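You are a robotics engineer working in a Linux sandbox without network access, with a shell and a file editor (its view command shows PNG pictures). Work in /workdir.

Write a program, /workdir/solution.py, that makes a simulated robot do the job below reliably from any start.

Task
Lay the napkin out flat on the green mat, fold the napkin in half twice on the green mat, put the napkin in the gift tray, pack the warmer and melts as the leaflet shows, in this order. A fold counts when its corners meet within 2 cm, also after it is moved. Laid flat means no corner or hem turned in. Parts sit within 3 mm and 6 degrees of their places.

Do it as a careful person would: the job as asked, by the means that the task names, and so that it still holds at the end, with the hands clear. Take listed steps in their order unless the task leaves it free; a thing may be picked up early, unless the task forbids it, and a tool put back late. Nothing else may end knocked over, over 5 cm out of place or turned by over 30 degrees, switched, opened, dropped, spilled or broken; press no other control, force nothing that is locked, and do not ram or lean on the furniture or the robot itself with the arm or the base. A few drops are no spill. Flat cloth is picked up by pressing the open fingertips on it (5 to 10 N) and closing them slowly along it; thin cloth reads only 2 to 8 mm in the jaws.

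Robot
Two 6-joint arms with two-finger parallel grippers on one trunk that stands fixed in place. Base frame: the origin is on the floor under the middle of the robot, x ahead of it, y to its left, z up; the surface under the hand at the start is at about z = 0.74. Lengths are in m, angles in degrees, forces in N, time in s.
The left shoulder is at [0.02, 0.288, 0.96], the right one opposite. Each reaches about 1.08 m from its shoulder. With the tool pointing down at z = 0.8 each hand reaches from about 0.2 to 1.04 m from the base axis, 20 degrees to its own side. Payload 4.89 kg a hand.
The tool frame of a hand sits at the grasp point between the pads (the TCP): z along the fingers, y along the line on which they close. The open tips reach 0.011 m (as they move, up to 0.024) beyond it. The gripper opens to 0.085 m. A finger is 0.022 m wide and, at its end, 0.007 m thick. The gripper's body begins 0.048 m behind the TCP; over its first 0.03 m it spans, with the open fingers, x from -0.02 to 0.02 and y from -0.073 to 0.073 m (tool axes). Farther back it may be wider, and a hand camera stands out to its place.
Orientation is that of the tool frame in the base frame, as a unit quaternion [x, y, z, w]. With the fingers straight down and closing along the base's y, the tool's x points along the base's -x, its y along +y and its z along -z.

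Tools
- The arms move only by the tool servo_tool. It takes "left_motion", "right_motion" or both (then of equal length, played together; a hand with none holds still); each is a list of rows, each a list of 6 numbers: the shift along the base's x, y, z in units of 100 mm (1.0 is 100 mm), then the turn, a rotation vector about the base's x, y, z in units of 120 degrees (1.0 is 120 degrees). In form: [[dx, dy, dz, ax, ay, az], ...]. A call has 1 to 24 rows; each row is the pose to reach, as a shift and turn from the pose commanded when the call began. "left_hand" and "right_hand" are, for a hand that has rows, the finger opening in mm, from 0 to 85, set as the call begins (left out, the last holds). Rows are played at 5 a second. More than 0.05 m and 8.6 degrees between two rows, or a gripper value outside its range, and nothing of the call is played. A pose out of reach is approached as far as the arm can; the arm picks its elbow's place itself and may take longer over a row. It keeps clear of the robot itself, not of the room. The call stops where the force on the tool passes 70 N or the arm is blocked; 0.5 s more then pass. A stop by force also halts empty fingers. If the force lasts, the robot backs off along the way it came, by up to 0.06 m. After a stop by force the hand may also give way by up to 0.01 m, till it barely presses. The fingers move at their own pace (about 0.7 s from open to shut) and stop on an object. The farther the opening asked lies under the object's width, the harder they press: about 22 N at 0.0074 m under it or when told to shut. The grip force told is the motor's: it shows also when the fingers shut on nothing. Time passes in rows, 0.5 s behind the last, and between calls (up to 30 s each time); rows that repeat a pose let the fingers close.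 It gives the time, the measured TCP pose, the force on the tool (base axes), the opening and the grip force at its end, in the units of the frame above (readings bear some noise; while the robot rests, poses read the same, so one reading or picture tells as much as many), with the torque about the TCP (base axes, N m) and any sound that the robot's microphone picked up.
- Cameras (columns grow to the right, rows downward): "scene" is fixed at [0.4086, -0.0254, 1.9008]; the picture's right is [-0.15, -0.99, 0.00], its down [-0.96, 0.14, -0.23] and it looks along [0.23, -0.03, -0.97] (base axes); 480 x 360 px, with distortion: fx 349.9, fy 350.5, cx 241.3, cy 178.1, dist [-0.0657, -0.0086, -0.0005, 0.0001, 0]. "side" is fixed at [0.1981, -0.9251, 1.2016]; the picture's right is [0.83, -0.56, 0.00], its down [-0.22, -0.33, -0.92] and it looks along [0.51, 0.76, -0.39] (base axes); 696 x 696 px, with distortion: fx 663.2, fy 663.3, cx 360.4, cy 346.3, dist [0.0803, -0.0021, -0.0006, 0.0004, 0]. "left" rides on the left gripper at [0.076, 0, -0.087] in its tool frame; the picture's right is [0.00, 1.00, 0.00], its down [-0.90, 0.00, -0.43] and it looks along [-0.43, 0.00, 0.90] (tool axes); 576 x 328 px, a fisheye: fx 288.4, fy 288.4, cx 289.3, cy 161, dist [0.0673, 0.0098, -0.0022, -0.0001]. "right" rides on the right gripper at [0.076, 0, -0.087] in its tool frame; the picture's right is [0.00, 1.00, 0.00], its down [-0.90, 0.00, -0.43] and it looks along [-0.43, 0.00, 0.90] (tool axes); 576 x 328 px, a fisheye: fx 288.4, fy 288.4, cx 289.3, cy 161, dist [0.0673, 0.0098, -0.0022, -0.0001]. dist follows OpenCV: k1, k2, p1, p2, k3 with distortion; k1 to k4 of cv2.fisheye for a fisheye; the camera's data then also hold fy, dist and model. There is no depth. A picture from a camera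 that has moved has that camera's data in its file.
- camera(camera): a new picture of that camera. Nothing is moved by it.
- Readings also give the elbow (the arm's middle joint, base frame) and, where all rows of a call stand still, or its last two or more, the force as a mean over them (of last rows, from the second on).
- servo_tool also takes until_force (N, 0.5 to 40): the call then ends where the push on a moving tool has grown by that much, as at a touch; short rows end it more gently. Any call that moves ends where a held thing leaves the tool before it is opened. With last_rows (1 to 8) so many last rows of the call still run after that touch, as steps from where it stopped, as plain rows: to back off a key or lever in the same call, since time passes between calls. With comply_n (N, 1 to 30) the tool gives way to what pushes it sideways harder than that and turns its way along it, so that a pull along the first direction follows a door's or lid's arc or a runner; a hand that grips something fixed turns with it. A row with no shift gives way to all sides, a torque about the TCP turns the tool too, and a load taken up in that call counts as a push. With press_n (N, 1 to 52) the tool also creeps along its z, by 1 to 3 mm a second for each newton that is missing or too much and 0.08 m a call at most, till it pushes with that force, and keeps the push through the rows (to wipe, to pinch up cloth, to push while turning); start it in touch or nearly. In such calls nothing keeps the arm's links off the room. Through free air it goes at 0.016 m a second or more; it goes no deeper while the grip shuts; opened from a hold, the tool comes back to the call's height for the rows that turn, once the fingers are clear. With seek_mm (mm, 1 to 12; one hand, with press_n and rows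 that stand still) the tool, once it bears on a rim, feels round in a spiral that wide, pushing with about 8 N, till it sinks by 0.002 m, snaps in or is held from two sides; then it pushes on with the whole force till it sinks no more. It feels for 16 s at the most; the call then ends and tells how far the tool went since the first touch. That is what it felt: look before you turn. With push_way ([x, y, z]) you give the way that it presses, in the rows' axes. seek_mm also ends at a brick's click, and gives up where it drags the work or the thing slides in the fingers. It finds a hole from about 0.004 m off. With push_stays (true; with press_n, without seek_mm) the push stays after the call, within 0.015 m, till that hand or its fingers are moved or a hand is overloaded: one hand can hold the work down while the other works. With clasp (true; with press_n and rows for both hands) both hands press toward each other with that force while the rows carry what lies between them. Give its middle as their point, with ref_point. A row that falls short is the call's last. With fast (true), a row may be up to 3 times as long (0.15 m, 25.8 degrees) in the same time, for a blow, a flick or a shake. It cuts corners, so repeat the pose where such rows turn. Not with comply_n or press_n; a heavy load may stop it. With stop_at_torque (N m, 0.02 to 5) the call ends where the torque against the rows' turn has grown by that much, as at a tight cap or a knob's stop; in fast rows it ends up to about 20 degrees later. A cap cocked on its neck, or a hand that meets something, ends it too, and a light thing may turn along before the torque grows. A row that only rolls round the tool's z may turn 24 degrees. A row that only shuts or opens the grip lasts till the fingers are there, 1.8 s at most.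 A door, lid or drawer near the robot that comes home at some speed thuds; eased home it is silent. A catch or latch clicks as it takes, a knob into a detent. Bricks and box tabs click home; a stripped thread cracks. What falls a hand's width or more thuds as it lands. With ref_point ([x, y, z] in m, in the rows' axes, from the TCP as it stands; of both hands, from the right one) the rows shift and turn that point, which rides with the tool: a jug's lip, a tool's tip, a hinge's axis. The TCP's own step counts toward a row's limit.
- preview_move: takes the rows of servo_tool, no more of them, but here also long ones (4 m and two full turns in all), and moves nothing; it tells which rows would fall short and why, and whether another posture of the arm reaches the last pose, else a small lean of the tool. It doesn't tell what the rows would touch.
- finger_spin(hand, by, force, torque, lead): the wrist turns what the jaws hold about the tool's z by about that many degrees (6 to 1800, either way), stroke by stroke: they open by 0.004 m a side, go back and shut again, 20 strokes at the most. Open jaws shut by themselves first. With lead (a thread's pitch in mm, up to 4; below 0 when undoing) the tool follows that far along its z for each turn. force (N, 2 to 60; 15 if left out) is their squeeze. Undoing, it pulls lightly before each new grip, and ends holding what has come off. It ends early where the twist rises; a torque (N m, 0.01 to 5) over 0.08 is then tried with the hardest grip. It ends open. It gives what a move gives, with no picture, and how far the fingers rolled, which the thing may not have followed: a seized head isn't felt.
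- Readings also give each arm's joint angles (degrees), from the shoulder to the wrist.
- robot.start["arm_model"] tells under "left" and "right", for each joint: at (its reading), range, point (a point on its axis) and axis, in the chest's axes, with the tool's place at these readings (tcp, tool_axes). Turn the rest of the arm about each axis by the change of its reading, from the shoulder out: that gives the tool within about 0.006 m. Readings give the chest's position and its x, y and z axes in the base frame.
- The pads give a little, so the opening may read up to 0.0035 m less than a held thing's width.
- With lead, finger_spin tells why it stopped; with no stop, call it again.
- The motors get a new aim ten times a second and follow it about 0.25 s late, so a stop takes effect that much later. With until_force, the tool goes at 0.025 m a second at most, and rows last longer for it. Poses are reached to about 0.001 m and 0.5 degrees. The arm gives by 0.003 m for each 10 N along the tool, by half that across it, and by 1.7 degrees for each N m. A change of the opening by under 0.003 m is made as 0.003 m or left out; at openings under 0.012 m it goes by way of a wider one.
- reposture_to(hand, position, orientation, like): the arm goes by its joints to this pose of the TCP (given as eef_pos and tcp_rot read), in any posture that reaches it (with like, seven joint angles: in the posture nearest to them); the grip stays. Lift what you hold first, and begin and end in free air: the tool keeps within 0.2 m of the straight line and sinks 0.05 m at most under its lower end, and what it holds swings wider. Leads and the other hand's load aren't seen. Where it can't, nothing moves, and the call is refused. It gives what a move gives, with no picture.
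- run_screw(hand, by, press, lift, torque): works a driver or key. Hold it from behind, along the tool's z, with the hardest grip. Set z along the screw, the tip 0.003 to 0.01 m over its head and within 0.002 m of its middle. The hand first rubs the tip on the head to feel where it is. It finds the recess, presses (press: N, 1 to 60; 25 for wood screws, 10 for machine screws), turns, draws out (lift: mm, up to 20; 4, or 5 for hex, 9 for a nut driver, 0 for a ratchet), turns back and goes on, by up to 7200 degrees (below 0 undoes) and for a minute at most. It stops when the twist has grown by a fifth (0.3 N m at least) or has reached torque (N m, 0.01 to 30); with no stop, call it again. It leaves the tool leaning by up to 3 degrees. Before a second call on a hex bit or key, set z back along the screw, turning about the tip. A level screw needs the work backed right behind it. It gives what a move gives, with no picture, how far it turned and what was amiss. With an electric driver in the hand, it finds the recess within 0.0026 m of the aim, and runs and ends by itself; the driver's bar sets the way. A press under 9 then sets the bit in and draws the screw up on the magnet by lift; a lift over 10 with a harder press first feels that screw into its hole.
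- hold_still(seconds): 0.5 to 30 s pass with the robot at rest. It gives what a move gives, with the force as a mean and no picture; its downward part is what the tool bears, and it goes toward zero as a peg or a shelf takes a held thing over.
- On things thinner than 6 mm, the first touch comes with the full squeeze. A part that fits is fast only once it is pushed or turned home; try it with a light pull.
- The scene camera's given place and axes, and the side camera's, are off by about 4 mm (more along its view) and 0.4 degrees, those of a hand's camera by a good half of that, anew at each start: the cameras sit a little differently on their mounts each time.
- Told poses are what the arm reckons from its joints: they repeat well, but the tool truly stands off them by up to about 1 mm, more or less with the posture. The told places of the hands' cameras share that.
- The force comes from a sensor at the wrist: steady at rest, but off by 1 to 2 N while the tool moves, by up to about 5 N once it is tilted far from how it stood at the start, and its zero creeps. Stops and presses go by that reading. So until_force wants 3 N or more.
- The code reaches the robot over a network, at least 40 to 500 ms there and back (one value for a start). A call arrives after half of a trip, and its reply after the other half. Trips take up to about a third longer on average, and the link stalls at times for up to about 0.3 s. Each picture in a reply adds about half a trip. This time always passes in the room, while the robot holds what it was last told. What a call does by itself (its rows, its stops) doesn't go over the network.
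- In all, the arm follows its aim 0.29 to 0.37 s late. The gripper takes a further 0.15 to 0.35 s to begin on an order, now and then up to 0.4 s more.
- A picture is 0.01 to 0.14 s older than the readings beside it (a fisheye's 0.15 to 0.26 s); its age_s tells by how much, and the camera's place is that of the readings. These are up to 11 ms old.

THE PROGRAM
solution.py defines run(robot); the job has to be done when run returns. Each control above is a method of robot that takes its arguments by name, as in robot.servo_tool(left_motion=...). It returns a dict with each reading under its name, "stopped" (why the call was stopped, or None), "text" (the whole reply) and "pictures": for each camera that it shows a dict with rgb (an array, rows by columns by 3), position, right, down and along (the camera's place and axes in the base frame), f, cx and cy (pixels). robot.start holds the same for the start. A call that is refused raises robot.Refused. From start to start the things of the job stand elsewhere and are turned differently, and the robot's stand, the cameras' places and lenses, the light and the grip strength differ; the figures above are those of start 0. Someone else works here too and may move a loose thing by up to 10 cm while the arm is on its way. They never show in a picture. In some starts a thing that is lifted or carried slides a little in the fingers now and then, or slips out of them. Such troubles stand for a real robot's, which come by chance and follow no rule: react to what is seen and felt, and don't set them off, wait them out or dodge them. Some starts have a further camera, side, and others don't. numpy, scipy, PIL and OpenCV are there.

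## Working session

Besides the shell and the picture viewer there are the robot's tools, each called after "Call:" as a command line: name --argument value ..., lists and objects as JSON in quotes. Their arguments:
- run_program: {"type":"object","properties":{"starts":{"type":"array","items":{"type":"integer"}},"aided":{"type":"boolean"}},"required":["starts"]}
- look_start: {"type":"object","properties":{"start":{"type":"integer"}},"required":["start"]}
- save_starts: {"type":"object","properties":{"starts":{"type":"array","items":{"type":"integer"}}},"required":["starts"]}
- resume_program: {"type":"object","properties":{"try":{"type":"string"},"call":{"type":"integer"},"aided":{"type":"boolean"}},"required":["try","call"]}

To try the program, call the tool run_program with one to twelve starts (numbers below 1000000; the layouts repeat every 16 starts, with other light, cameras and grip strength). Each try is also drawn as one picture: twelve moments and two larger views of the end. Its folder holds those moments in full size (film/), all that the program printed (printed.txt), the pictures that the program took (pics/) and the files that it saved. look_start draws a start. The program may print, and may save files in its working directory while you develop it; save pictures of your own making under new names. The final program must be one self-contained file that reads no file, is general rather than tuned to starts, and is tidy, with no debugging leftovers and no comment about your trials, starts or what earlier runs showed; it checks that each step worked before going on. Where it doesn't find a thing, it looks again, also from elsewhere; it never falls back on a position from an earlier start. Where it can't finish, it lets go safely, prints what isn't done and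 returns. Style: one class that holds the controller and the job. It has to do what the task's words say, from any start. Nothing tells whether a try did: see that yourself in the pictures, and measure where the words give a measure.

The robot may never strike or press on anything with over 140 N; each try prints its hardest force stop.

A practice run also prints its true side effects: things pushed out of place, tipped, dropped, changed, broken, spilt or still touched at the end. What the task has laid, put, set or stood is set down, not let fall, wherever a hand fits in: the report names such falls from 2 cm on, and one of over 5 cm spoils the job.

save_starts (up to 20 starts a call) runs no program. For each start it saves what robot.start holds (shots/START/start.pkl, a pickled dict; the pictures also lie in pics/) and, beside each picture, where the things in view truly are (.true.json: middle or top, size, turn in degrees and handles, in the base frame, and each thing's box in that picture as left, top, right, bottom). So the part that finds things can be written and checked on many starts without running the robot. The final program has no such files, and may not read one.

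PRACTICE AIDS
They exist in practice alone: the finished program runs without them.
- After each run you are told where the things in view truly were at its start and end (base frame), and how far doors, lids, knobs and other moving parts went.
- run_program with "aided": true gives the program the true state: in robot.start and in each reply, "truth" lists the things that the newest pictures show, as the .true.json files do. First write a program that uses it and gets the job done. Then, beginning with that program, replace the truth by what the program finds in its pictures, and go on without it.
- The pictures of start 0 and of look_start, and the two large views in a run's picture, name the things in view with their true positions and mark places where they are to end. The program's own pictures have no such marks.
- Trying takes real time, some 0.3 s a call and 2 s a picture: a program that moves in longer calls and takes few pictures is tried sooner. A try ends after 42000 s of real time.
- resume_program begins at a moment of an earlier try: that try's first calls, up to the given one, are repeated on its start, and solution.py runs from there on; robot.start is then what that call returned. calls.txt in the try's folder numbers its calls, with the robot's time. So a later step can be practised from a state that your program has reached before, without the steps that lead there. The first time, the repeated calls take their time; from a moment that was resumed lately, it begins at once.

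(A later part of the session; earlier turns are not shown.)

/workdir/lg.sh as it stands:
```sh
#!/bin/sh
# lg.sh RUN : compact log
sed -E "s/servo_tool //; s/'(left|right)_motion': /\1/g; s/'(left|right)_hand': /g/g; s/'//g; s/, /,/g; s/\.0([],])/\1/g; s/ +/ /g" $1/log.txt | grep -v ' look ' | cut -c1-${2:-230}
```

```bash
cd /workdir; cat src/c_cloth_vision.py
```

```text
    # ------------------------------------------------------------------ seeing the mat and the napkin

    @staticmethod
    def find_mat(pics):
        """The middle of the green square, from pictures that may each show only part of it."""
        cell = 0.004
        xy = grid((0.7, 0.1), 0.55, 0.7, cell)
        votes = np.zeros(xy.shape[:2], np.float32)
        for pic in pics:
            rgb, seen = top_view(pic, xy, TABLE)
            red, yellow = tints(cv2.GaussianBlur(rgb, (0, 0), 1.0))
            green = seen & (red < -0.1) & (yellow > 0.22)
            votes += cv2.morphologyEx(green.astype(np.uint8), cv2.MORPH_OPEN, disc(2))
        side = int(round(MAT / cell)) | 1
        inside = cv2.boxFilter(np.minimum(votes, 1.0), -1, (side, side), borderType=cv2.BORDER_CONSTANT)
        if inside.max() < 0.3:
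            return None
        return xy[inside > inside.max() - 0.002].mean(0)

    def see_cloth(self, pic):
        """The napkin as seen from above: its mask, its area and its outline."""
        xy = grid(self.mat + (0.07, 0.08), 0.30, 0.31, CELL)
        rgb, seen = top_view(pic, xy, TABLE + 0.003)
        rgb = cv2.GaussianBlur(rgb, (0, 0), 0.8)
        red, yellow = tints(rgb)
        on_mat = seen & (np.abs(xy - self.mat).max(-1) < MAT / 2 - 0.007)
        green = on_mat & (red < -0.08)
        if green.sum() < 500:
            return None
        mat_red, mat_light = np.median(red[green]), np.median(rgb[..., 1][green])
        strong = seen & (red > 0.4) & (red > 0.75 * yellow) & (rgb[..., 0] > 0.3 * mat_light)
        pale = on_mat & (red > 0.2 * mat_red) & ((rgb[..., 0] > 0.95 * mat_light) | (red > 0.25))
        strong = cv2.morphologyEx(strong.astype(np.uint8), cv2.MORPH_CLOSE, disc(5)) > 0
        mask = cv2.morphologyEx((strong | pale).astype(np.uint8), cv2.MORPH_OPEN, disc(1)) > 0
        labels, count = ndimage.label(mask)
        sizes = ndimage.sum(strong & on_mat, labels, np.arange(count + 1)) * CELL ** 2
        mask = ndimage.binary_fill_holes(mask & (sizes > 0.0003)[labels])
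        rim = mask & ~ndimage.binary_erosion(mask) & ndimage.binary_erosion(seen, iterations=3)
        if rim.sum() < 20:
            return None
        return {"xy": xy, "rgb": rgb, "mask": mask, "area": mask.sum() * CELL ** 2, "outline": xy[rim]}

    @staticmethod
    def inward_at(cloth, point, radius=0.045):
        """The way from a point of the outline into the napkin, and how much of a disc there it fills."""
        near = cloth["xy"][cloth["mask"]] - point
        near = near[norm(near) < radius]
        if not len(near):
            return 0.0, 0.0
        return heading(near.mean(0)), len(near) * CELL ** 2 / (np.pi * radius ** 2)

    @staticmethod
    def edges_round(outline, tip, inward, nearest, farthest):
        """The angle between the two edges at some distance from a tip, and the point where they would meet."""
        ring = outline[(norm(outline - tip) > nearest) & (norm(outline - tip) < farthest)]
        across = (ring - tip) @ unit(inward + 90)
        edges = []
        for points in (ring[across > 0], ring[across <= 0]):
            if len(points) < 8:
                return 0.0, tip
            middle = points.mean(0)
            way = np.linalg.svd(points - middle, full_matrices=False)[2][0]
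            edges.append((middle, way * np.sign(way @ (middle - tip))))
        (first, one), (second, other) = edges
        angle = abs(wrap(heading(one) - heading(other)))
        if not 30 < angle < 150:
            return angle, tip
        return angle, first + one * np.linalg.solve(np.column_stack([one, -other]), second - first)[0]

    def corner_near(self, cloth, place, inward, within):
        """The tip of the outline near a place, and how far it is from being a plain square corner."""
        outline = cloth["outline"]
        near = outline[norm(outline - place) < within]
        if len(near) < 8:
            return None
        tip = near[np.argmin(near @ unit(inward))]
        angle = self.edges_round(outline, tip, inward, 0.008, 0.04)[0]
        wide, apex = self.edges_round(outline, tip, inward, 0.04, 0.11)
        cut = (tip - apex) @ unit(inward)
        flaw = max((angle - 90) / 24, (90 - angle) / 42, abs(wide - 90) / 16, cut / 0.011, norm(tip - apex) / 0.018)
        return {"tip": tip, "inward": inward, "angle": angle, "wide": wide, "gap": cut, "flaw": flaw, "clean": flaw < 1}

    def corners(self, cloth):
        """The four corners of a napkin that lies roughly square, counterclockwise from the near left one."""
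        turn = wrap(cv2.minAreaRect(cloth["outline"].astype(np.float32) * 1000)[2], 90)
        return [self.corner_near(cloth, self.mat, inward, 1.0) for inward in turn - 45 + 90 * np.arange(4)]

    def measure(self, cloth):
        """The lengths of the four sides, and how far the outline strays from them."""
        tips = np.array([corner["tip"] for corner in self.corners(cloth)])
        sides = np.roll(tips, -1, 0) - tips
        inside = np.min([(cloth["outline"] - tip) @ unit(heading(side) + 90) for tip, side in zip(tips, sides)], 0)
        return norm(sides), np.abs(inside).max()

    def is_flat(self, cloth):
        corners, (sides, stray) = self.corners(cloth), self.measure(cloth)
        return (all(corner["clean"] and np.abs(corner["tip"] - self.mat).max() < MAT / 2 for corner in corners)
                and sides.min() > NAPKIN - 0.027 and stray < 0.017 and cloth["area"] > 0.91 * NAPKIN ** 2)

    def is_folded(self, cloth, times):
        sides, stray = self.measure(cloth)
        wanted = NAPKIN / 2 * np.array([1, 2, 1, 2] if times == 1 else [1, 1, 1, 1])
        return np.abs(sides - wanted).max() < 0.03 and stray < 0.025
```

```bash
cd /workdir; cat src/d_cloth.py src/z_dev.py src/run4.py
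```

```text
    # ------------------------------------------------------------------ handling the napkin

    PRESS_OFF, EDGE2, INSET = True, False, 0.027

    def on_mat(self, x, y):
        return self.mat + (x, y)

    def park(self, hand):
        return self.aim(hand, self.on_mat(-0.12, 0.27) if hand == "left" else self.on_mat(-0.17, -0.44), 1.0)

    def survey(self):
        """Look down on the whole mat with the left hand, the right one out of the way."""
        self.go({"left": [self.raised("left", 0.86), self.aim("left", self.on_mat(-0.11, 0.02), 1.17)],
                 "right": [self.raised("right", 0.86), self.park("right")]}, grip=dict.fromkeys(HANDS, 85))
        return self.see_cloth(self.look("left"))

    def right_view(self):
        """Look at the near half of the mat with the right hand, while the left one holds the napkin."""
        self.go({"right": [self.raised("right", 0.86), self.aim("right", self.on_mat(-0.19, -0.12), 1.02, 30)]},
                grip={"right": 85})
        return self.see_cloth(self.look("right"))

    def pinch_pose(self, hand, xy, up, yaw, pitch=0.0):
        """Fingertips level over xy; to reach, the hand leans along its heading and turns outward."""
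        out = heading(xy - ARM_AXIS[hand])
        for share in np.linspace(0.0, 1.0, 10):
            way = yaw + share * wrap(out - yaw, 180)
            for more in np.arange(0, 14 + 20 * share, 2):
                slant = pitch + more * np.sign(unit(way) @ unit(out))
                pose = self.placed(xy, TABLE + up + 0.011 * abs(np.sin(np.radians(slant))), way, slant * unit(way), TIP)
                if self.reaches(hand, pose + (0, 0, 0.07, 0, 0, 0)):
                    return pose
        return pose

    def awkward(self, hand, xy, inward):
        """From 0 up: how badly a hand gets at a place, for its reach and for the leaflet."""
        pose = self.pinch_pose(hand, xy, 0.0, inward)
        by_leaflet = xy[0] > self.mat[0] + 0.17 and xy[1] < self.mat[1] - 0.1
        return abs(wrap(pose[3] - inward, 180)) / 30 + norm(pose[4:]) / 40 + 2 * by_leaflet

    def hover(self, spots, opening, turn=0.0, pitch=0.0):
        """Open the jaws over spots of the napkin. spots: hand -> (xy, way in which the cloth will leave).

        turn is how far the hands will have to turn afterwards.
        """
        poses = {}
        for hand, (xy, inward) in spots.items():
            facing = self.facing(hand, xy)
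            options = [facing + wrap(inward + flip - facing) for flip in (0, 180)]
            yaw = min(options, key=lambda yaw: max(abs(yaw - facing), abs(yaw + turn - facing), 160))
            poses[hand] = [self.raised(hand, 0.85), self.pinch_pose(hand, xy, 0.075, yaw, pitch)]
        self.go(poses, grip=dict.fromkeys(spots, opening))

    def nip(self, spots, pitch=0.0, press=True):
        """From hovering, set the open fingertips on the spots and shut them. Returns the hands that got nothing."""
        yaws = {hand: self.pose(hand)[3] + wrap(inward - self.pose(hand)[3], 180) for hand, (_, inward) in spots.items()}
        self.go({hand: self.pinch_pose(hand, xy, 0.005 if press else 0.009, yaws[hand], pitch)
                 for hand, (xy, _) in spots.items()}, speed=0.15)
        if press:
            self.bear_down(spots, 6)
            self.stay(spots, grip=0, press_n=6)
        else:
            self.stay(spots, grip=0)
        for hand, (_, inward) in spots.items():
            self.twist[hand] = inward - self.pose(hand)[3]
        return [hand for hand in spots if not self.holds(hand)]

    def pinch(self, targets, inset, turn=0.0, corner=True):
        """Pinch the napkin up at points of its outline. targets: hand -> (point, way into the napkin)."""
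        for deeper in (0.0, 0.008):
            spots = {hand: (point + inset * unit(inward), inward) for hand, (point, inward) in targets.items()}
            self.hover(spots, 38, turn)
            for hand, (point, inward) in targets.items():
                cloth = self.see_cloth(self.look(hand))
                near = np.zeros((0, 2)) if cloth is None else cloth["outline"][norm(cloth["outline"] - point) < 0.028]
                if len(near) < 8:
                    return False
                point = near[np.argmin(near @ unit(inward) if corner else norm(near - point))]
                spots[hand] = (point + (inset + deeper) * unit(inward), inward)
            targets = {hand: targets[hand] for hand in self.nip(spots)}
            if not targets:
                return True
            self.let_go(targets)
        return False

    def bear_down(self, hands, force):
        for _ in range(4):
            self.stay(hands, 3, press_n=force)
            if all(self.now[hand + "_ft_force"][2] > 0.7 * force for hand in hands):
                break

    def holds(self, hand):
        return 0.0003 < self.width(hand) < 0.018

    def holding(self, hand, xy, up, inward, pitch=0.0):
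        """A pose with the fingertips `up` over xy and the held cloth leaving them along inward."""
        now = self.pose(hand)[3]
        yaw = now + wrap(inward - self.twist[hand] - now)
        z = TABLE + up + 0.011 * abs(np.sin(np.radians(pitch)))
        return self.aim(hand, xy, z, yaw, pitch * unit(inward), TIP)

    def abreast(self, middle, up, way, span, pitch=0.0, splay=45):
        """Poses for both hands on one edge of the napkin, which lies square to way."""
        side = 1 if -135 < wrap(way) <= 45 else -1
        return {hand: self.holding(hand, middle + sign * span / 2 * unit(way + 90), up, way - sign * splay, pitch)
                for hand, sign in (("left", side), ("right", -side))}

    def carry(self, stations, speed=0.22):
        """Take the napkin through stations; tells whether the hands still hold it."""
        stopped = self.go({hand: [station[hand] for station in stations] for hand in stations[0]}, speed=speed)
        return not stopped and all(self.holds(hand) for hand in stations[0])

    def grip_point(self, hand):
        pose = self.pose(hand)
        return pose[:3] + self.attitude(pose).apply([0.0, 0.0, TIP])

    def grip_middle(self):
        return (self.grip_point("left")[:2] + self.grip_point("right")[:2]) / 2

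    def span(self):
        return norm(self.grip_point("left")[:2] - self.grip_point("right")[:2])

    def tension(self):
        across = unit(heading(self.grip_point("left") - self.grip_point("right")))
        return (np.array(self.now["right_ft_force"]) - self.now["left_ft_force"])[:2] @ across / 2

    def tauten(self, station, span, most, step):
        """Move the hands apart until the cloth between them pulls. station: span -> poses. Returns the span then."""
        while self.tension() < 0.8 and span < most:
            span = min(span + step, most)
            if not self.carry([station(span)]):
                return None
        return span

    def let_go(self, hands, opening=36, flatten=False):
        if flatten:
            self.bear_down(hands, 3)
            self.stay(hands, grip=opening, press_n=3)
        else:
            self.stay(hands, grip=opening)
        self.go({hand: self.raised(hand, 0.85) for hand in hands})

    def abandon(self):
        """Lay whatever is still held down on the mat."""
        lifted = [hand for hand in HANDS if self.holds(hand) and self.pose(hand)[2] > TABLE + 0.08]
        others = [hand for hand in HANDS if hand not in lifted]
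        if others:
            self.let_go(others)
        if lifted:
            poses = {hand: self.pose(hand) for hand in lifted}
            middle = np.mean([pose[:2] for pose in poses.values()], 0)
            if others:
                self.go({others[0]: [self.raised(others[0], 0.9), self.park(others[0])]})
            self.go({hand: [self.raised(hand, TABLE + 0.4)]
                     + [self.aim(hand, pose[:2] - middle + self.on_mat(x, 0.02), TABLE + up, pose[3])
                        for x, up in ((-0.18, 0.4), (0.08, 0.04))] for hand, pose in poses.items()})
            self.let_go(lifted)

    # ------------------------------------------------------------------ spreading the napkin

    def trail(self, cloth, tip):
        """Hang the napkin by a tip in front of the table and draw it back over the edge.

        Its lowest corner is wiped out straight and ends nearest to the robot.
        """
        inward, fill = self.inward_at(cloth, tip)
        facing = self.facing("left", self.mat)
        yaw = facing + wrap(inward - facing)
        turn = min((wrap(-160 - inward) + more for more in (-360, 0, 360)),
                   key=lambda turn: min(max(abs(yaw + flip - facing), abs(yaw + flip + turn - facing), 160)
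                                        for flip in (-180, 0, 180)) + abs(turn) / 1000)
        self.note("tip", cloth, [tip])
        if not self.pinch({"left": (tip, inward)}, 0.027 if fill > 0.2 else 0.034, turn):
            return False
        yaw = self.pose("left")[3]

        def at(xy, up, share=1.0):
            return {"left": self.aim("left", xy, TABLE + up, yaw + share * turn, ahead=TIP)}

        brink = self.on_mat(-0.35, -0.1)
        return (self.carry([at(tip + 0.04 * unit(inward), 0.15, 0.0), at(self.on_mat(-0.1, -0.04), 0.47, 0.0)])
                and self.carry([at(brink, 0.47), at(brink, 0.21)])
                and self.carry([at(self.on_mat(-0.15, -0.08), 0.2), at(self.on_mat(0.11, 0.04), 0.09),
                                at(self.on_mat(0.23, 0.12), 0.015)]))

    def open_up(self, cloth, avoid):
        """From any heap to a napkin that lies roughly square."""
        def bluntness(point):
            inward, fill = self.inward_at(cloth, point)
            return fill + 0.1 * self.awkward("left", point, inward) + 0.3 * sum(norm(point - old) < 0.04 for old in avoid)

        tip = min(cloth["outline"][::4], key=bluntness)
        avoid.append(tip)
        for _ in range(4):
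            if not self.trail(cloth, tip):
                return False
            cloth, grip = self.right_view(), self.grip_point("left")[:2]
            if cloth is None:
                return False
            tip = cloth["outline"][np.argmax(norm(cloth["outline"] - grip))]
            self.note(f"trail L={norm(tip - grip):.3f}", cloth, [tip])
            if norm(tip - grip) > 0.4:
                break
            self.let_go(["left"])
            self.go({"right": self.park("right")})
        else:
            return False

        ring = cloth["outline"][np.abs(norm(cloth["outline"] - tip) - 0.095) < 0.002]
        hem = ring[np.argmin(ring @ unit(heading(grip - tip) + 90))]
        if not self.pinch({"right": (hem, self.inward_at(cloth, hem, 0.03)[0])}, 0.015, corner=False):
            return False
        span = self.span() - 0.005

        def at(x, up):
            return self.abreast(self.on_mat(x, span / 2 - 0.14), up, 0, span, splay=80)

        if not (self.carry([{hand: self.raised(hand, 0.9) for hand in HANDS}, at(-0.1, 0.31)])
                and self.carry([at(-0.34, 0.31), at(-0.34, 0.19)])
                and self.carry([at(-0.17, 0.18), at(0.07, 0.04), at(0.11, 0.012)])):
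            return False
        line = heading(self.grip_point("left") - self.grip_point("right"))
        self.let_go(["right"])
        cloth, grip = self.right_view(), self.grip_point("left")[:2]
        if cloth is None:
            return False
        tip = cloth["outline"][np.argmax(cloth["outline"] @ unit(line + 90))]
        self.note(f"corner d={norm(tip - grip):.3f}", cloth, [tip])
        return (0.22 < norm(tip - grip) < 0.35 and self.pinch({"right": (tip, self.inward_at(cloth, tip)[0])}, self.INSET)
                and self.lay(0, min(self.span(), 0.275)))

    def lay(self, way, span):
        """With two neighbouring corners held, hang the napkin and lay it out along x."""
        high = self.on_mat(-0.03, 0.0)
        if not self.carry([{hand: self.raised(hand, 0.86) for hand in HANDS}, self.abreast(high, 0.34, way, span)]):
            return False
        span = self.tauten(lambda wide: self.abreast(high, 0.34, way, wide), span, NAPKIN + 0.003 - 1.41 * self.INSET, 0.007)
        if span is None:
            return False
        self.note(f"hang span {span:.3f}", side=True)
        pitch = 0 if self.PRESS_OFF else 22

        def at(x, up, pitch=0.0):
            return self.abreast(self.on_mat(x, 0.0 if way else 0.02), up, way, span, pitch)

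        if way:
            laid = (self.carry([at(-0.34, 0.34), at(-0.34, 0.24)])
                    and self.carry([at(-0.15, 0.22), at(0.075, 0.05), at(0.115, 0.008)]))
        else:
            laid = (self.carry([at(0.17, 0.315)])
                    and self.carry([at(0.15, 0.29), at(0.06, 0.245), at(-0.15, 0.04, pitch), at(-0.172, 0.006, pitch)]))
        if laid:
            self.let_go(HANDS, 38, self.PRESS_OFF and max(norm(self.pose(hand)[4:]) for hand in HANDS) < 6)
        return laid

    @staticmethod
    def hem_targets(corners, first):
        """Which hand takes which end of the hem that runs from the corner `first` to the next one."""
        one, other = corners[first]["tip"], corners[(first + 1) % 4]["tip"]
        way = heading(other - one) + 90
        ends = [(one, way - 45), (other, way + 45)]
        return dict(zip(HANDS, ends[::-1] if first in (1, 2) else ends))

    def spread(self):
        """Lay the napkin out flat. Returns how it lies then, or None."""
        avoid, tried = [], []
        for _ in range(12):
            cloth = self.survey()
            if cloth is None:
                return None
            corners, (sides, stray) = self.corners(cloth), self.measure(cloth)
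            self.note("flat %d " % self.is_flat(cloth) + " ".join("%.1f" % c["flaw"] for c in corners)
                      + f" {np.round(sides * 1000).astype(int)} {stray:.3f}", cloth, [c["tip"] for c in corners])
            if self.is_flat(cloth):
                return cloth
            if self.now["clock"] > 300:
                return None

            def doubt(first):
                targets = self.hem_targets(corners, first).items()
                return (min(corners[first]["flaw"], 2) + min(corners[(first + 1) % 4]["flaw"], 2)
                        + abs(sides[first] - NAPKIN) / 0.02 + 0.7 * tried.count(first) + 0.3 * (first > 0)
                        + sum(self.awkward(hand, point + 0.03 * unit(inward), inward) for hand, (point, inward) in targets))

            first = min(range(4), key=doubt)
            if cloth["area"] > 0.062 and sides[first] > 0.24 and len(tried) < (5 if cloth["area"] > 0.09 else 3):
                tried.append(first)
                self.w("hem", first, [round(doubt(k), 1) for k in range(4)])
                done = (self.pinch(self.hem_targets(corners, first), self.INSET, 90 * (first % 2))
                        and self.lay(180 * (first in (1, 2)), min(self.span(), 0.29)))
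            else:
                tried = []
                done = self.open_up(cloth, avoid)
            if not done:
                self.note("abandon")
                self.abandon()
        return None

    # ------------------------------------------------------------------ folding the napkin

    def close_tips(self, hand, corners):
        """The tips of corners again, from the hand that hovers by them."""
        seen = self.see_cloth(self.look(hand))
        near = [seen and self.corner_near(seen, corner["tip"], corner["inward"], 0.025) for corner in corners]
        return np.array([corner["tip"] for corner in near]) if all(near) else None

    def fold(self, cloth, second):
        """Pinch both ends of the middle line, let the halves hang together and draw them down on the mat."""
        corners = self.corners(cloth)
        way, pitch, goal = (0, 8, self.on_mat(0.02, -0.03)) if second else (-90, 0, self.on_mat(-0.025, -0.095))
        hems = dict(zip(HANDS, [[corners[k] for k in hem] for hem in (((3, 0), (1, 2)) if second else ((2, 3), (0, 1)))]))
        tips = {hand: np.array([corner["tip"] for corner in hem]) for hand, hem in hems.items()}

        def spots():
            left, right = tips["left"].mean(0), tips["right"].mean(0)
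            line = heading(tips["left"][1] - tips["left"][0]) + 90 if second else heading(right - left)
            length = (right - left) @ unit(line)
            return {"left": (left + 0.02 * unit(line), line),
                    "right": (left + (length - (0.014 if second else 0.02)) * unit(line), line + 180)}

        self.hover(spots(), 44 if second else 38, pitch=pitch)
        tips = {hand: self.close_tips(hand, hems[hand]) for hand in HANDS}
        self.w("tips", [None if t is None else np.round((t - self.mat) * 1000).tolist() for t in tips.values()])
        if any(pair is None for pair in tips.values()) or self.nip(spots(), pitch):
            return False
        start, span = self.grip_middle(), self.span() + (0.0 if second else 0.004)

        def at(origin, along, up, wide=None):
            return self.abreast(origin + along * unit(way), up, way, wide or span, pitch, splay=90)

        back = -0.33 if second and self.EDGE2 else -0.23
        if not self.carry([at(start, 0.0, 0.06, self.span()), at(start, 0.0, 0.19), at(goal, back, 0.19)], 0.15):
            return False
        span = self.tauten(lambda wide: at(goal, back, 0.19, wide), span, span + (0.008 if second else 0.016), 0.004)
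        if span is None:
            return False
        self.note(f"hang {span:.3f}", side=True)
        touchdown = [at(goal, -0.22, 0.16), at(goal, -0.14, 0.135)]
        if second and self.EDGE2:
            touchdown = [at(goal, back, 0.115), at(goal, -0.14, 0.11)]
        if not self.carry([*touchdown, at(goal, -0.09, 0.1), at(goal, 0.0, 0.016 if second else 0.011)], 0.14):
            return False
        self.stay(HANDS, grip=24)
        self.carry([at(goal, 0.0, 0.1)] if second else [at(goal, 0.04, 0.009), at(goal, 0.045, 0.09)], 0.12)
        return True

    def stow(self, cloth):
        """Take the folded napkin by its last fold and draw it over the tray's rim into the bay."""
        ends = self.corners(cloth)[:1:-1]
        tips = [corner["tip"] for corner in ends]

        def spots():
            line = heading(tips[1] - tips[0])
            back = 0.015 * unit(line - 90)
            return {"left": (tips[0] + back + 0.019 * unit(line), line), "right": (tips[1] + back - 0.015 * unit(line), line + 180)}

        self.hover(spots(), 50, pitch=8)
        close = [self.close_tips(hand, [corner]) for hand, corner in zip(HANDS, ends)]
        if any(tip is None for tip in close):
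            return False
        tips = [tip[0] for tip in close]
        self.w("tips", np.round((np.array(tips) - self.mat) * 1000).tolist())
        if norm(tips[0] - tips[1]) < 0.15 or self.nip(spots(), 8, press=False):
            return False
        start, span, bay = self.grip_middle(), self.span(), self.on_mat(-0.113, -0.357)

        def at(origin, along, up):
            return self.abreast(origin + (along, 0.0), up, 0, span, 8, splay=90)

        if not self.carry([at(start, -0.04, 0.08), at(start, -0.1, 0.22), at(bay, -0.16, 0.22)], 0.16):
            return False
        self.note("hang", side=True)
        if not self.carry([at(bay, -0.16, 0.165), at(bay, -0.05, 0.14), at(bay, 0.03, 0.075), at(bay, 0.066, 0.034)], 0.12):
            return False
        self.let_go(HANDS, 24)
        return True


import time, json, os
class Dev(GiftPacker):
    def __init__(self, robot):
        super().__init__(robot); self.t0=time.time(); self.k=0; self.truth=robot.start.get('truth'); self.logf=open('log.txt','w'); self.released=None; self.npic=0
    def w(self,*a): print(f"[{time.time()-self.t0:.0f}s c{self.now['clock']}]",*a,file=self.logf,flush=True)
    def call(self,name,**a):
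        r=super().call(name,**a); n=self.now
        self.w('  ',name,{k:(len(v) if k.endswith('motion') else v) for k,v in a.items()},'STOP '+str(r) if r else '',*[f"|{h[0]} {np.round(self.pose(h),4).tolist()[:3]}{np.round(self.pose(h)[3:]).tolist()} F{n[h+'_ft_force']} w{n[h+'_width']} g{n[h+'_grasp_force']}" for h in HANDS if h+'_motion' in a])
        known=('clock','left','right','chest')
        for line in n['text'].split('\n'):
            if not line.startswith(known): self.w('      TEXT',line[:300])
        return r
    def look(self,camera):
        r=self.robot.camera(camera=camera); self.truth=r.get('truth') or self.truth; self.npic+=1
        self.w('   look',camera,self.npic); self.pic=self.unmasked(camera,r['pictures'][camera])
        with open('truth.txt','a') as f: print(json.dumps({'cam':camera,'n':self.npic,'pos':list(self.pic['position']),'truth':r.get('truth'),'mat':None if self.mat is None else list(self.mat),**{h:[list(self.pose(h)),self.width(h)] for h in HANDS}}),file=f)
        return self.pic
    def shots(self,hands=HANDS):
        for h in hands: self.look(h)
    def true(self,name):
        for t in self.truth or []:
            if t['name']==name and 'top' not in t: return t
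    def note(self,text,cloth=None,marks=(),side=False):
        if side:
            try: self.look('side')
            except Exception: pass
        n=self.true('napkin'); self.k+=1
        self.w(f'N{self.k}',text,'' if cloth is None else f"area {cloth['area']:.4f}",'' if not n else f"TRUE open {n['lies_open']} top {n['top_z']} "+str(np.round((np.array(n['own_corners'])-[*self.mat,TABLE])*1000).astype(int).tolist()))
        if cloth is not None:
            im=cloth['rgb'].astype(np.uint8).copy(); o=cloth['xy'][0,0]
            px=lambda p:(int((p[1]-o[1])/CELL),int((p[0]-o[0])/CELL))
            for p in marks: cv2.circle(im,px(p),7,(0,0,255),2)
            if n:
                for p in n['own_corners']: cv2.circle(im,px(p),3,(0,255,255),-1)
            im=np.ascontiguousarray(im[::-1,::-1][50:,40:]); cv2.putText(im,text[:30],(3,50),0,0.7,(255,255,255),2)
            cv2.imwrite(f'n{self.k:02d}.png',im[...,::-1])

def run(robot):
    c=Dev(robot)
    c.mat=c.find_mat([c.unmasked(k,robot.start['pictures'][k]) for k in ('scene','left')])
    j=int(os.getcwd().split('start')[-1]) if 'start' in os.getcwd() else 0
    c.PRESS_OFF=j%2==0; c.EDGE2=j//2%2==1
    c.w('mat',c.mat,'VAR press',c.PRESS_OFF,'edge2',c.EDGE2,os.getcwd())
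    cloth=c.spread()
    if cloth is None: return
    for step in (0,1,2):
        for attempt in range(2):
            ok=c.fold(cloth,step==1) if step<2 else c.stow(cloth)
            if ok: break
            c.note('FAILED',side=True); c.shots(); c.abandon(); cloth=c.survey()
            if not (c.is_folded(cloth,step) if step else c.is_flat(cloth)): return
        if step<2:
            cloth=c.survey(); sides,stray=c.measure(cloth); c.note(f'fold{step+1} {c.is_folded(cloth,step+1)} {np.round(sides*1000).astype(int)} {stray:.3f}',cloth)
            if cloth['area']>0.075/(step+1): return
    c.go({'left':c.park('left'),'right':c.aim('right',c.on_mat(-0.14,-0.355),0.98)},grip={'right':85}); c.look('right'); c.note('end')
```

```bash
cd /workdir; for i in 0 1 2 3 4 5 6 7 8 9 10 11; do echo "== $i"; ./lg.sh runs/011_start$i 220 | grep -E ' N[0-9]|tips|STOP' | tail -11 | sed 's/^\[[0-9]*s //' | cut -c1-230; done
```

```text
== 0
c152.4] N10 trail L=0.419 area 0.0407 TRUE open 0.37 top 0.777 [[264,134,17],[0,0,1],[-176,18,1],[-1,-6,2]]
c180.7] N11 corner d=0.280 area 0.0346 TRUE open 0.3 top 0.774 [[103,227,16],[-23,-50,1],[0,-158,22],[-50,-37,1]]
c193.3] N12 hang span 0.272 TRUE open 0.1 top 1.102 [[-50,168,346],[-35,136,92],[-27,-111,31],[-51,-132,316]]
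c208.9] N13 flat 0 1.5 0.4 0.6 1.8 [306 324 272 312] 0.038 area 0.0972 TRUE open 0.87 top 0.759 [[-205,184,6],[53,123,1],[137,-133,1],[-196,-126,1]]
c227.3] N14 hang span 0.300 TRUE open 0.17 top 1.087 [[-222,145,1],[12,196,58],[-11,170,347],[-27,126,49]]
c246.1] N15 flat 0 3.6 0.7 5.6 4.0 [154 311 37 352] 0.019 area 0.0300 TRUE open 0.31 top 0.764 [[-276,204,-68],[-191,126,3],[128,182,9],[-192,139,1]]
c246.1] N16 tip area 0.0300 TRUE open 0.31 top 0.764 [[-276,204,-68],[-191,126,3],[128,182,9],[-192,139,1]]
c270.2] N17 trail L=0.420 area 0.0381 TRUE open 0.35 top 0.768 [[-186,50,3],[-29,6,2],[254,144,21],[-26,7,1]]
c297.7] N18 corner d=0.285 area 0.0480 TRUE open 0.39 top 0.774 [[27,-148,4],[-36,-45,3],[104,238,14],[-52,-32,1]]
c312.3] N19 hang span 0.263 TRUE open 0.11 top 1.091 [[6,-116,32],[-39,-133,322],[-61,146,344],[18,144,77]]
c327.7] N20 flat 0 1.1 0.5 0.3 0.4 [310 325 319 258] 0.035 area 0.0899 TRUE open 0.81 top 0.769 [[152,-105,9],[-172,-131,2],[-192,183,1],[73,211,1]]
== 1
c304.6] N19 hang span 0.257 TRUE open 0.13 top 1.094 [[-13,159,352],[-23,151,46],[-28,-142,31],[-15,-144,336]]
c318.8] N20 flat 1 0.7 0.2 0.7 0.7 [321 318 309 332] 0.013 area 0.1048 TRUE open 0.92 top 0.758 [[135,159,18],[-186,138,1],[-174,-183,7],[134,-154,1]]
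c322] tips [[[143,-152],[143,170]],[[-186,145],[-176,-184]]]
c340.2] N21 hang 0.305 TRUE open 0.06 top 0.945 [[131,167,41],[-196,129,39],[-198,125,43],[121,141,39]]
c350] N22 fold1 True [165 336 164 341] 0.008 area 0.0570 TRUE open 0.5 top 0.767 [[132,52,27],[-197,50,7],[-198,46,1],[116,48,10]]
c353.7] tips [[[155,44],[-205,47]],[[-206,-115],[142,-107]]]
c368.6] N23 hang 0.125 TRUE open 0.06 top 0.946 [[-192,62,60],[-223,45,38],[-220,42,24],[-204,54,60]]
c378.6] N24 fold2 True [159 173 159 185] 0.019 area 0.0322 TRUE open 0.28 top 0.764 [[-97,65,1],[-132,49,7],[-141,44,1],[-110,53,7]]
c382.1] tips [[37,58],[38,-107]]
c391.7] N25 hang TRUE open 0.06 top 0.976 [[-257,-267,80],[-281,-280,70],[-285,-288,49],[-273,-270,80]]
c402.2] N26 end TRUE open 0.28 top 0.777 [[-179,-264,19],[-188,-275,25],[-207,-286,19],[-178,-270,26]]
== 2
c249.8] N16 hang span 0.279 TRUE open 0.1 top 1.099 [[-61,-162,49],[-21,-145,359],[-9,158,343],[-59,154,52]]
c269.3] N17 flat 1 0.2 0.4 0.5 0.3 [327 324 315 323] 0.011 area 0.1046 TRUE open 0.93 top 0.754 [[-177,-183,1],[151,-155,1],[137,163,9],[-188,146,1]]
c273.2] tips [[[150,-151],[136,168]],[[-186,138],[-174,-181]]]
c286] N18 hang 0.289 TRUE open 0.09 top 0.939 [[-190,143,37],[135,113,40],[149,118,49],[-182,140,32]]
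c295.3] N19 fold1 True [164 333 157 330] 0.011 area 0.0563 TRUE open 0.5 top 0.754 [[-182,49,5],[146,27,1],[159,22,5],[-174,58,4]]
c299.2] tips [[[162,22],[-173,56]],[[-203,-97],[135,-136]]]
c314.9] N20 hang 0.125 TRUE open 0.08 top 0.943 [[-293,-30,-19],[-283,-36,-1],[-284,40,37],[-318,55,40]]
c325.4] N21 fold2 False [201 181 168 165] 0.054 area 0.0369 TRUE open 0.33 top 0.768 [[-188,-46,4],[-168,-47,1],[-122,39,1],[-131,55,1]]
c328.9] tips [[33,56],[39,-101]]
c337.8] N22 hang TRUE open 0.09 top 0.974 [[-275,-420,7],[-254,-393,23],[-252,-285,64],[-271,-290,61]]
c347.3] N23 end TRUE open 0.31 top 0.804 [[-245,-421,56],[-224,-395,43],[-197,-286,19],[-200,-286,21]]
== 3
c112.1] N7 hang span 0.282 TRUE open 0.09 top 1.091 [[-46,156,342],[-48,-152,332],[-21,-165,20],[-52,147,37]]
c125.2] N8 flat 1 0.2 0.2 0.3 0.4 [318 333 331 323] 0.008 area 0.1084 TRUE open 0.94 top 0.75 [[-195,175,1],[-180,-145,2],[151,-146,4],[130,187,1]]
c128.5] tips [[[153,-154],[129,183]],[[-194,174],[-179,-139]]]
c144.4] N9 hang 0.299 TRUE open 0.07 top 0.942 [[-194,127,39],[-185,126,35],[146,127,34],[134,133,34]]
c154.6] N10 fold1 True [162 342 162 339] 0.007 area 0.0574 TRUE open 0.49 top 0.754 [[-194,54,2],[-187,52,1],[147,50,1],[134,57,1]]
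c158.2] tips [[[144,48],[-197,54]],[[-200,-102],[153,-105]]]
c174] N11 hang 0.123 TRUE open 0.07 top 0.945 [[-324,41,40],[-324,23,29],[-316,51,36],[-313,60,53]]
c185.3] N12 fold2 True [177 156 162 173] 0.011 area 0.0312 TRUE open 0.27 top 0.767 [[-125,42,5],[-133,27,1],[-125,52,1],[-103,62,1]]
c188.9] tips [[33,50],[30,-112]]
c201.7] N13 hang TRUE open 0.06 top 0.975 [[-285,-298,66],[-283,-305,61],[-274,-265,59],[-273,-269,62]]
c211.9] N14 end TRUE open 0.28 top 0.776 [[-194,-298,24],[-198,-305,22],[-199,-266,20],[-194,-266,19]]
== 4
c181.5] N9 hang span 0.285 TRUE open 0.12 top 1.083 [[-15,-163,340],[-42,-172,52],[-26,144,27],[-7,150,332]]
c198.6] N10 flat 1 0.3 0.2 0.2 0.6 [335 327 320 324] 0.013 area 0.1071 TRUE open 0.95 top 0.756 [[137,-161,1],[-193,-164,1],[-186,172,1],[139,160,9]]
c202.6] tips [[[136,-158],[142,168]],[[-192,172],[-198,-160]]]
c218.9] N11 hang 0.299 TRUE open 0.1 top 0.941 [[140,137,32],[-189,159,37],[-189,166,36],[140,137,34]]
c230.4] N12 fold1 True [170 330 167 332] 0.006 area 0.0569 TRUE open 0.5 top 0.753 [[143,54,3],[-193,54,1],[-190,59,2],[144,56,8]]
c234.8] tips [[[147,48],[-190,57]],[[-198,-109],[147,-107]]]
c252.9] N13 hang 0.129 TRUE open 0.07 top 0.947 [[-195,57,35],[-224,60,35],[-229,61,41],[-194,64,47]]
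c264.4] N14 fold2 True [167 167 165 174] 0.008 area 0.0301 TRUE open 0.26 top 0.767 [[-125,61,1],[-131,63,2],[-127,65,3],[-98,71,1]]
c268.9] tips [[36,53],[27,-109]]
c280.3] N15 hang TRUE open 0.06 top 0.977 [[-273,-261,60],[-298,-257,79],[-312,-252,100],[-269,-257,75]]
c292.1] N16 end TRUE open 0.27 top 0.781 [[-196,-262,21],[-178,-253,25],[-161,-250,41],[-181,-256,19]]
== 5
c94.7] N7 trail L=0.400 area 0.0493 TRUE open 0.41 top 0.77 [[-30,25,11],[-144,-26,1],[9,-65,9],[257,132,26]]
c99.9] N8 tip area 0.0493 TRUE open 0.41 top 0.77 [[-30,25,11],[-144,-26,1],[9,-65,9],[257,132,26]]
c127.6] N9 trail L=0.407 area 0.0438 TRUE open 0.38 top 0.768 [[-33,14,2],[251,136,28],[0,-30,1],[-179,61,9]]
c154.1] N10 corner d=0.302 area 0.0650 TRUE open 0.58 top 0.769 [[-12,-83,1],[100,217,19],[-151,43,1],[61,-207,1]]
c164.7] N11 hang span 0.278 TRUE open 0.11 top 1.09 [[-15,78,39],[-52,153,348],[-48,-158,336],[-13,-163,39]]
c177.5] N12 flat 0 0.3 0.3 0.2 0.4 [299 329 302 333] 0.007 area 0.1002 TRUE open 0.88 top 0.753 [[132,126,4],[-199,152,4],[-202,-132,1],[127,-150,6]]
c193] N13 hang span 0.287 TRUE open 0.12 top 1.086 [[-53,142,30],[-66,-182,57],[-7,-153,334],[-9,155,346]]
c207] N14 flat 1 0.1 0.4 0.2 0.2 [335 311 320 327] 0.009 area 0.1057 TRUE open 0.94 top 0.759 [[-190,163,3],[-170,-172,19],[142,-163,1],[141,161,3]]
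c210.2] tips [[[140,-161],[137,164]],[[-188,160],[-164,-180]]]
c226.1] {left1,right1} STOP stopped in row 1 (left hand): the arm was blocked (arm near the other arm); the commanded pose is now the measured one |l [0.9166,0.3806,0.9532][0,0,-0] F[-0.1,-0.6,0.1] w0.0024 g7.4 |r
c226.1] N15 FAILED TRUE open 0.07 top 0.942 [[-186,169,36],[-187,135,35],[131,138,35],[132,141,35]]
== 6
c164.6] N11 hang span 0.282 TRUE open 0.11 top 1.098 [[-5,-144,31],[-32,165,54],[-48,158,358],[-46,-159,339]]
c180.1] N12 flat 1 0.5 0.1 0.2 0.3 [314 315 328 320] 0.014 area 0.1034 TRUE open 0.92 top 0.755 [[129,-157,4],[127,170,12],[-201,174,10],[-194,-141,3]]
c183.4] tips [[[127,-157],[130,173]],[[-200,182],[-196,-139]]]
c202.5] N13 hang 0.306 TRUE open 0.1 top 0.943 [[151,126,39],[144,152,40],[-187,163,41],[-176,137,37]]
c212.2] N14 fold1 True [162 332 161 333] 0.007 area 0.0552 TRUE open 0.5 top 0.756 [[157,48,1],[148,46,13],[-185,57,10],[-180,56,3]]
c215.8] tips [[[153,45],[-188,54]],[[-192,-104],[153,-112]]]
c232.4] N15 hang 0.130 TRUE open 0.09 top 0.942 [[-317,-30,-22],[-305,53,36],[-333,45,37],[-329,-25,2]]
c243.3] N16 fold2 False [200 172 169 155] 0.059 area 0.0365 TRUE open 0.32 top 0.768 [[-188,-29,3],[-119,68,1],[-131,44,8],[-165,-28,9]]
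c247] tips [[31,59],[30,-109]]
c256.2] N17 hang TRUE open 0.1 top 0.972 [[-288,-358,8],[-265,-277,57],[-308,-321,72],[-283,-415,33]]
c266.3] N18 end TRUE open 0.3 top 0.804 [[-205,-335,61],[-200,-264,19],[-191,-299,28],[-196,-397,50]]
== 7
c115.8] N7 hang span 0.283 TRUE open 0.11 top 1.088 [[-10,161,340],[0,-161,348],[-18,-149,23],[-73,174,65]]
c130.2] N8 flat 1 0.4 0.2 0.4 0.4 [334 338 331 322] 0.009 area 0.1105 TRUE open 0.96 top 0.752 [[136,166,5],[166,-158,8],[-165,-195,1],[-187,140,1]]
c133.6] tips [[[171,-167],[135,174]],[[-185,138],[-162,-198]]]
c144.1] N9 hang 0.300 TRUE open 0.08 top 0.943 [[138,133,33],[133,127,36],[-196,142,36],[-191,145,37]]
c154.1] N10 fold1 True [167 344 167 330] 0.009 area 0.0585 TRUE open 0.5 top 0.755 [[135,55,3],[133,47,1],[-204,39,1],[-196,48,1]]
c157.8] tips [[[136,56],[-206,40]],[[-210,-109],[153,-104]]]
c171.3] N11 hang 0.118 TRUE open 0.06 top 0.94 [[-289,55,35],[-296,45,31],[-306,46,29],[-318,49,39]]
c182.4] N12 fold2 True [168 167 170 161] 0.007 area 0.0298 TRUE open 0.26 top 0.764 [[-119,54,1],[-124,44,3],[-126,46,5],[-118,51,5]]
c186.2] tips [[40,50],[36,-110]]
c196.2] N13 hang TRUE open 0.06 top 0.974 [[-266,-270,57],[-269,-277,57],[-274,-278,77],[-287,-280,84]]
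c206.8] N14 end TRUE open 0.26 top 0.779 [[-202,-280,20],[-202,-286,23],[-184,-282,25],[-179,-282,24]]
== 8
c67.2] N5 hang span 0.274 TRUE open 0.18 top 1.115 [[-48,-154,340],[6,-160,57],[-6,155,71],[-36,143,375]]
c81.9] N6 flat 1 0.4 0.5 0.6 0.3 [318 321 327 321] 0.009 area 0.1082 TRUE open 0.95 top 0.753 [[-195,-131,1],[130,-133,2],[125,196,1],[-198,194,1]]
c85.7] tips [[[124,-134],[121,192]],[[-200,186],[-195,-124]]]
c101.9] N7 hang 0.296 TRUE open 0.06 top 0.943 [[-186,128,37],[143,126,37],[142,136,34],[-187,140,36]]
c112.4] N8 fold1 True [165 339 165 327] 0.006 area 0.0575 TRUE open 0.5 top 0.753 [[-186,50,4],[146,50,1],[144,57,1],[-186,54,5]]
c116.3] tips [[[139,59],[-189,52]],[[-189,-107],[154,-104]]]
c133.8] N9 hang 0.133 TRUE open 0.08 top 0.945 [[-219,51,36],[-204,36,28],[-195,54,41],[-223,48,41]]
c144.4] N10 fold2 True [164 170 170 170] 0.008 area 0.0301 TRUE open 0.26 top 0.766 [[-132,52,4],[-133,33,1],[-113,52,1],[-130,52,5]]
c148.3] tips [[28,56],[31,-106]]
c158.2] N11 hang TRUE open 0.05 top 0.978 [[-294,-277,75],[-280,-292,69],[-271,-278,71],[-300,-277,80]]
c169.2] N12 end TRUE open 0.26 top 0.775 [[-184,-273,22],[-187,-287,21],[-184,-276,19],[-182,-273,23]]
== 9
c219.1] N15 hang span 0.286 TRUE open 0.17 top 1.086 [[-85,123,46],[-59,-185,76],[-11,-142,336],[-10,154,331]]
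c235.5] N16 flat 1 0.5 0.4 0.5 0.3 [330 327 316 314] 0.011 area 0.1081 TRUE open 0.96 top 0.757 [[-180,155,17],[-190,-172,1],[141,-164,1],[139,155,1]]
c238.6] tips [[[136,-164],[136,155]],[[-176,163],[-191,-175]]]
c251.9] N17 hang 0.283 TRUE open 0.1 top 0.94 [[-179,163,41],[-181,148,40],[139,130,42],[137,126,48]]
c261.6] N18 fold1 True [158 327 156 329] 0.011 area 0.0554 TRUE open 0.5 top 0.759 [[-178,54,19],[-188,53,7],[144,43,7],[145,34,2]]
c265.1] tips [[[145,40],[-188,53]],[[-196,-103],[140,-116]]]
c279.3] N19 hang 0.127 TRUE open 0.07 top 0.945 [[-229,75,68],[-223,58,46],[-196,60,45],[-206,50,41]]
c288.9] N20 fold2 True [152 168 152 167] 0.014 area 0.0297 TRUE open 0.26 top 0.766 [[-107,70,18],[-126,58,15],[-117,59,1],[-117,50,1]]
c292.5] tips [[43,56],[32,-97]]
c302] N21 hang TRUE open 0.06 top 0.974 [[-294,-278,90],[-287,-292,66],[-269,-288,60],[-275,-296,58]]
c311.7] N22 end TRUE open 0.26 top 0.781 [[-170,-275,38],[-188,-290,38],[-198,-285,19],[-201,-291,21]]
== 10
c78] N6 flat 1 0.3 0.3 0.2 0.3 [314 326 330 317] 0.008 area 0.1054 TRUE open 0.94 top 0.753 [[-187,-147,1],[141,-130,4],[112,200,10],[-207,170,1]]
c81.2] tips [[[142,-130],[112,203]],[[-209,163],[-188,-140]]]
c92.7] N7 hang 0.302 TRUE open 0.06 top 0.943 [[-187,127,40],[139,123,35],[144,146,40],[-186,139,40]]
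c102.1] N8 fold1 True [153 339 162 329] 0.008 area 0.0554 TRUE open 0.48 top 0.755 [[-187,50,4],[145,49,1],[143,51,11],[-188,54,4]]
c105.7] tips [[[145,47],[-190,52]],[[-191,-100],[147,-110]]]
c121.5] N9 hang 0.126 TRUE open 0.06 top 0.946 [[-324,55,35],[-316,55,36],[-296,73,64],[-326,53,38]]
c132.1] N10 fold2 True [160 164 165 171] 0.025 area 0.0313 TRUE open 0.28 top 0.758 [[-128,57,5],[-126,56,1],[-90,83,1],[-128,54,6]]
c135.5] tips [[46,58],[30,-109]]
c139.3] N11 FAILED TRUE open 0.27 top 0.761 [[-129,68,5],[-127,67,1],[-90,91,1],[-121,70,5]]
c149.6] tips [[43,56],[19,-107]]
c152.9] N12 FAILED TRUE open 0.27 top 0.762 [[-129,67,5],[-127,67,1],[-90,91,1],[-121,69,5]]
== 11
c1.9] N2 tip area 0.0277 TRUE open 0.25 top 0.802 [[-133,-7,4],[-75,-76,1],[-50,-83,17],[73,80,17]]
c28.5] N3 trail L=0.378 area 0.0498 TRUE open 0.42 top 0.778 [[-16,-6,1],[-101,-64,2],[40,-69,1],[254,125,24]]
c34.9] N4 tip area 0.0498 TRUE open 0.42 top 0.778 [[-16,-6,1],[-101,-64,2],[40,-69,1],[254,125,24]]
c51] {left12} STOP stopped in row 10 (left hand): the held thing left the tool; the commanded pose is now the measured one |l [0.652,0.1072,1.1265][-147,-0,-0] F[0.2,-0.7,0] w0.0 g22.2
c51] N5 abandon TRUE open 0.43 top 0.778 [[-17,-6,1],[-101,-64,2],[40,-69,1],[252,133,15]]
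c59.2] N6 flat 0 4.3 2.2 2.7 2.3 [407 205 293 30] 0.057 area 0.0485 TRUE open 0.44 top 0.78 [[-66,-91,1],[-177,-116,1],[26,-148,1],[140,136,14]]
c59.2] N7 tip area 0.0485 TRUE open 0.44 top 0.78 [[-66,-91,1],[-177,-116,1],[26,-148,1],[140,136,14]]
c110.2] N8 trail L=0.399 area 0.0437 TRUE open 0.39 top 0.777 [[-50,78,1],[249,128,24],[-41,32,1],[-139,-41,12]]
c117.4] N9 tip area 0.0437 TRUE open 0.39 top 0.777 [[-50,78,1],[249,128,24],[-41,32,1],[-139,-41,12]]
c136.1] {left15} STOP stopped in row 12 (left hand): the held thing left the tool; the commanded pose is now the measured one |l [0.5137,0.0775,1.2306][-64,-0,0] F[1.4,0,-0.2] w0.0 g30.3
c136.1] N10 abandon TRUE open 0.39 top 0.778 [[-50,78,1],[240,133,33],[-41,32,1],[-139,-41,12]]
```

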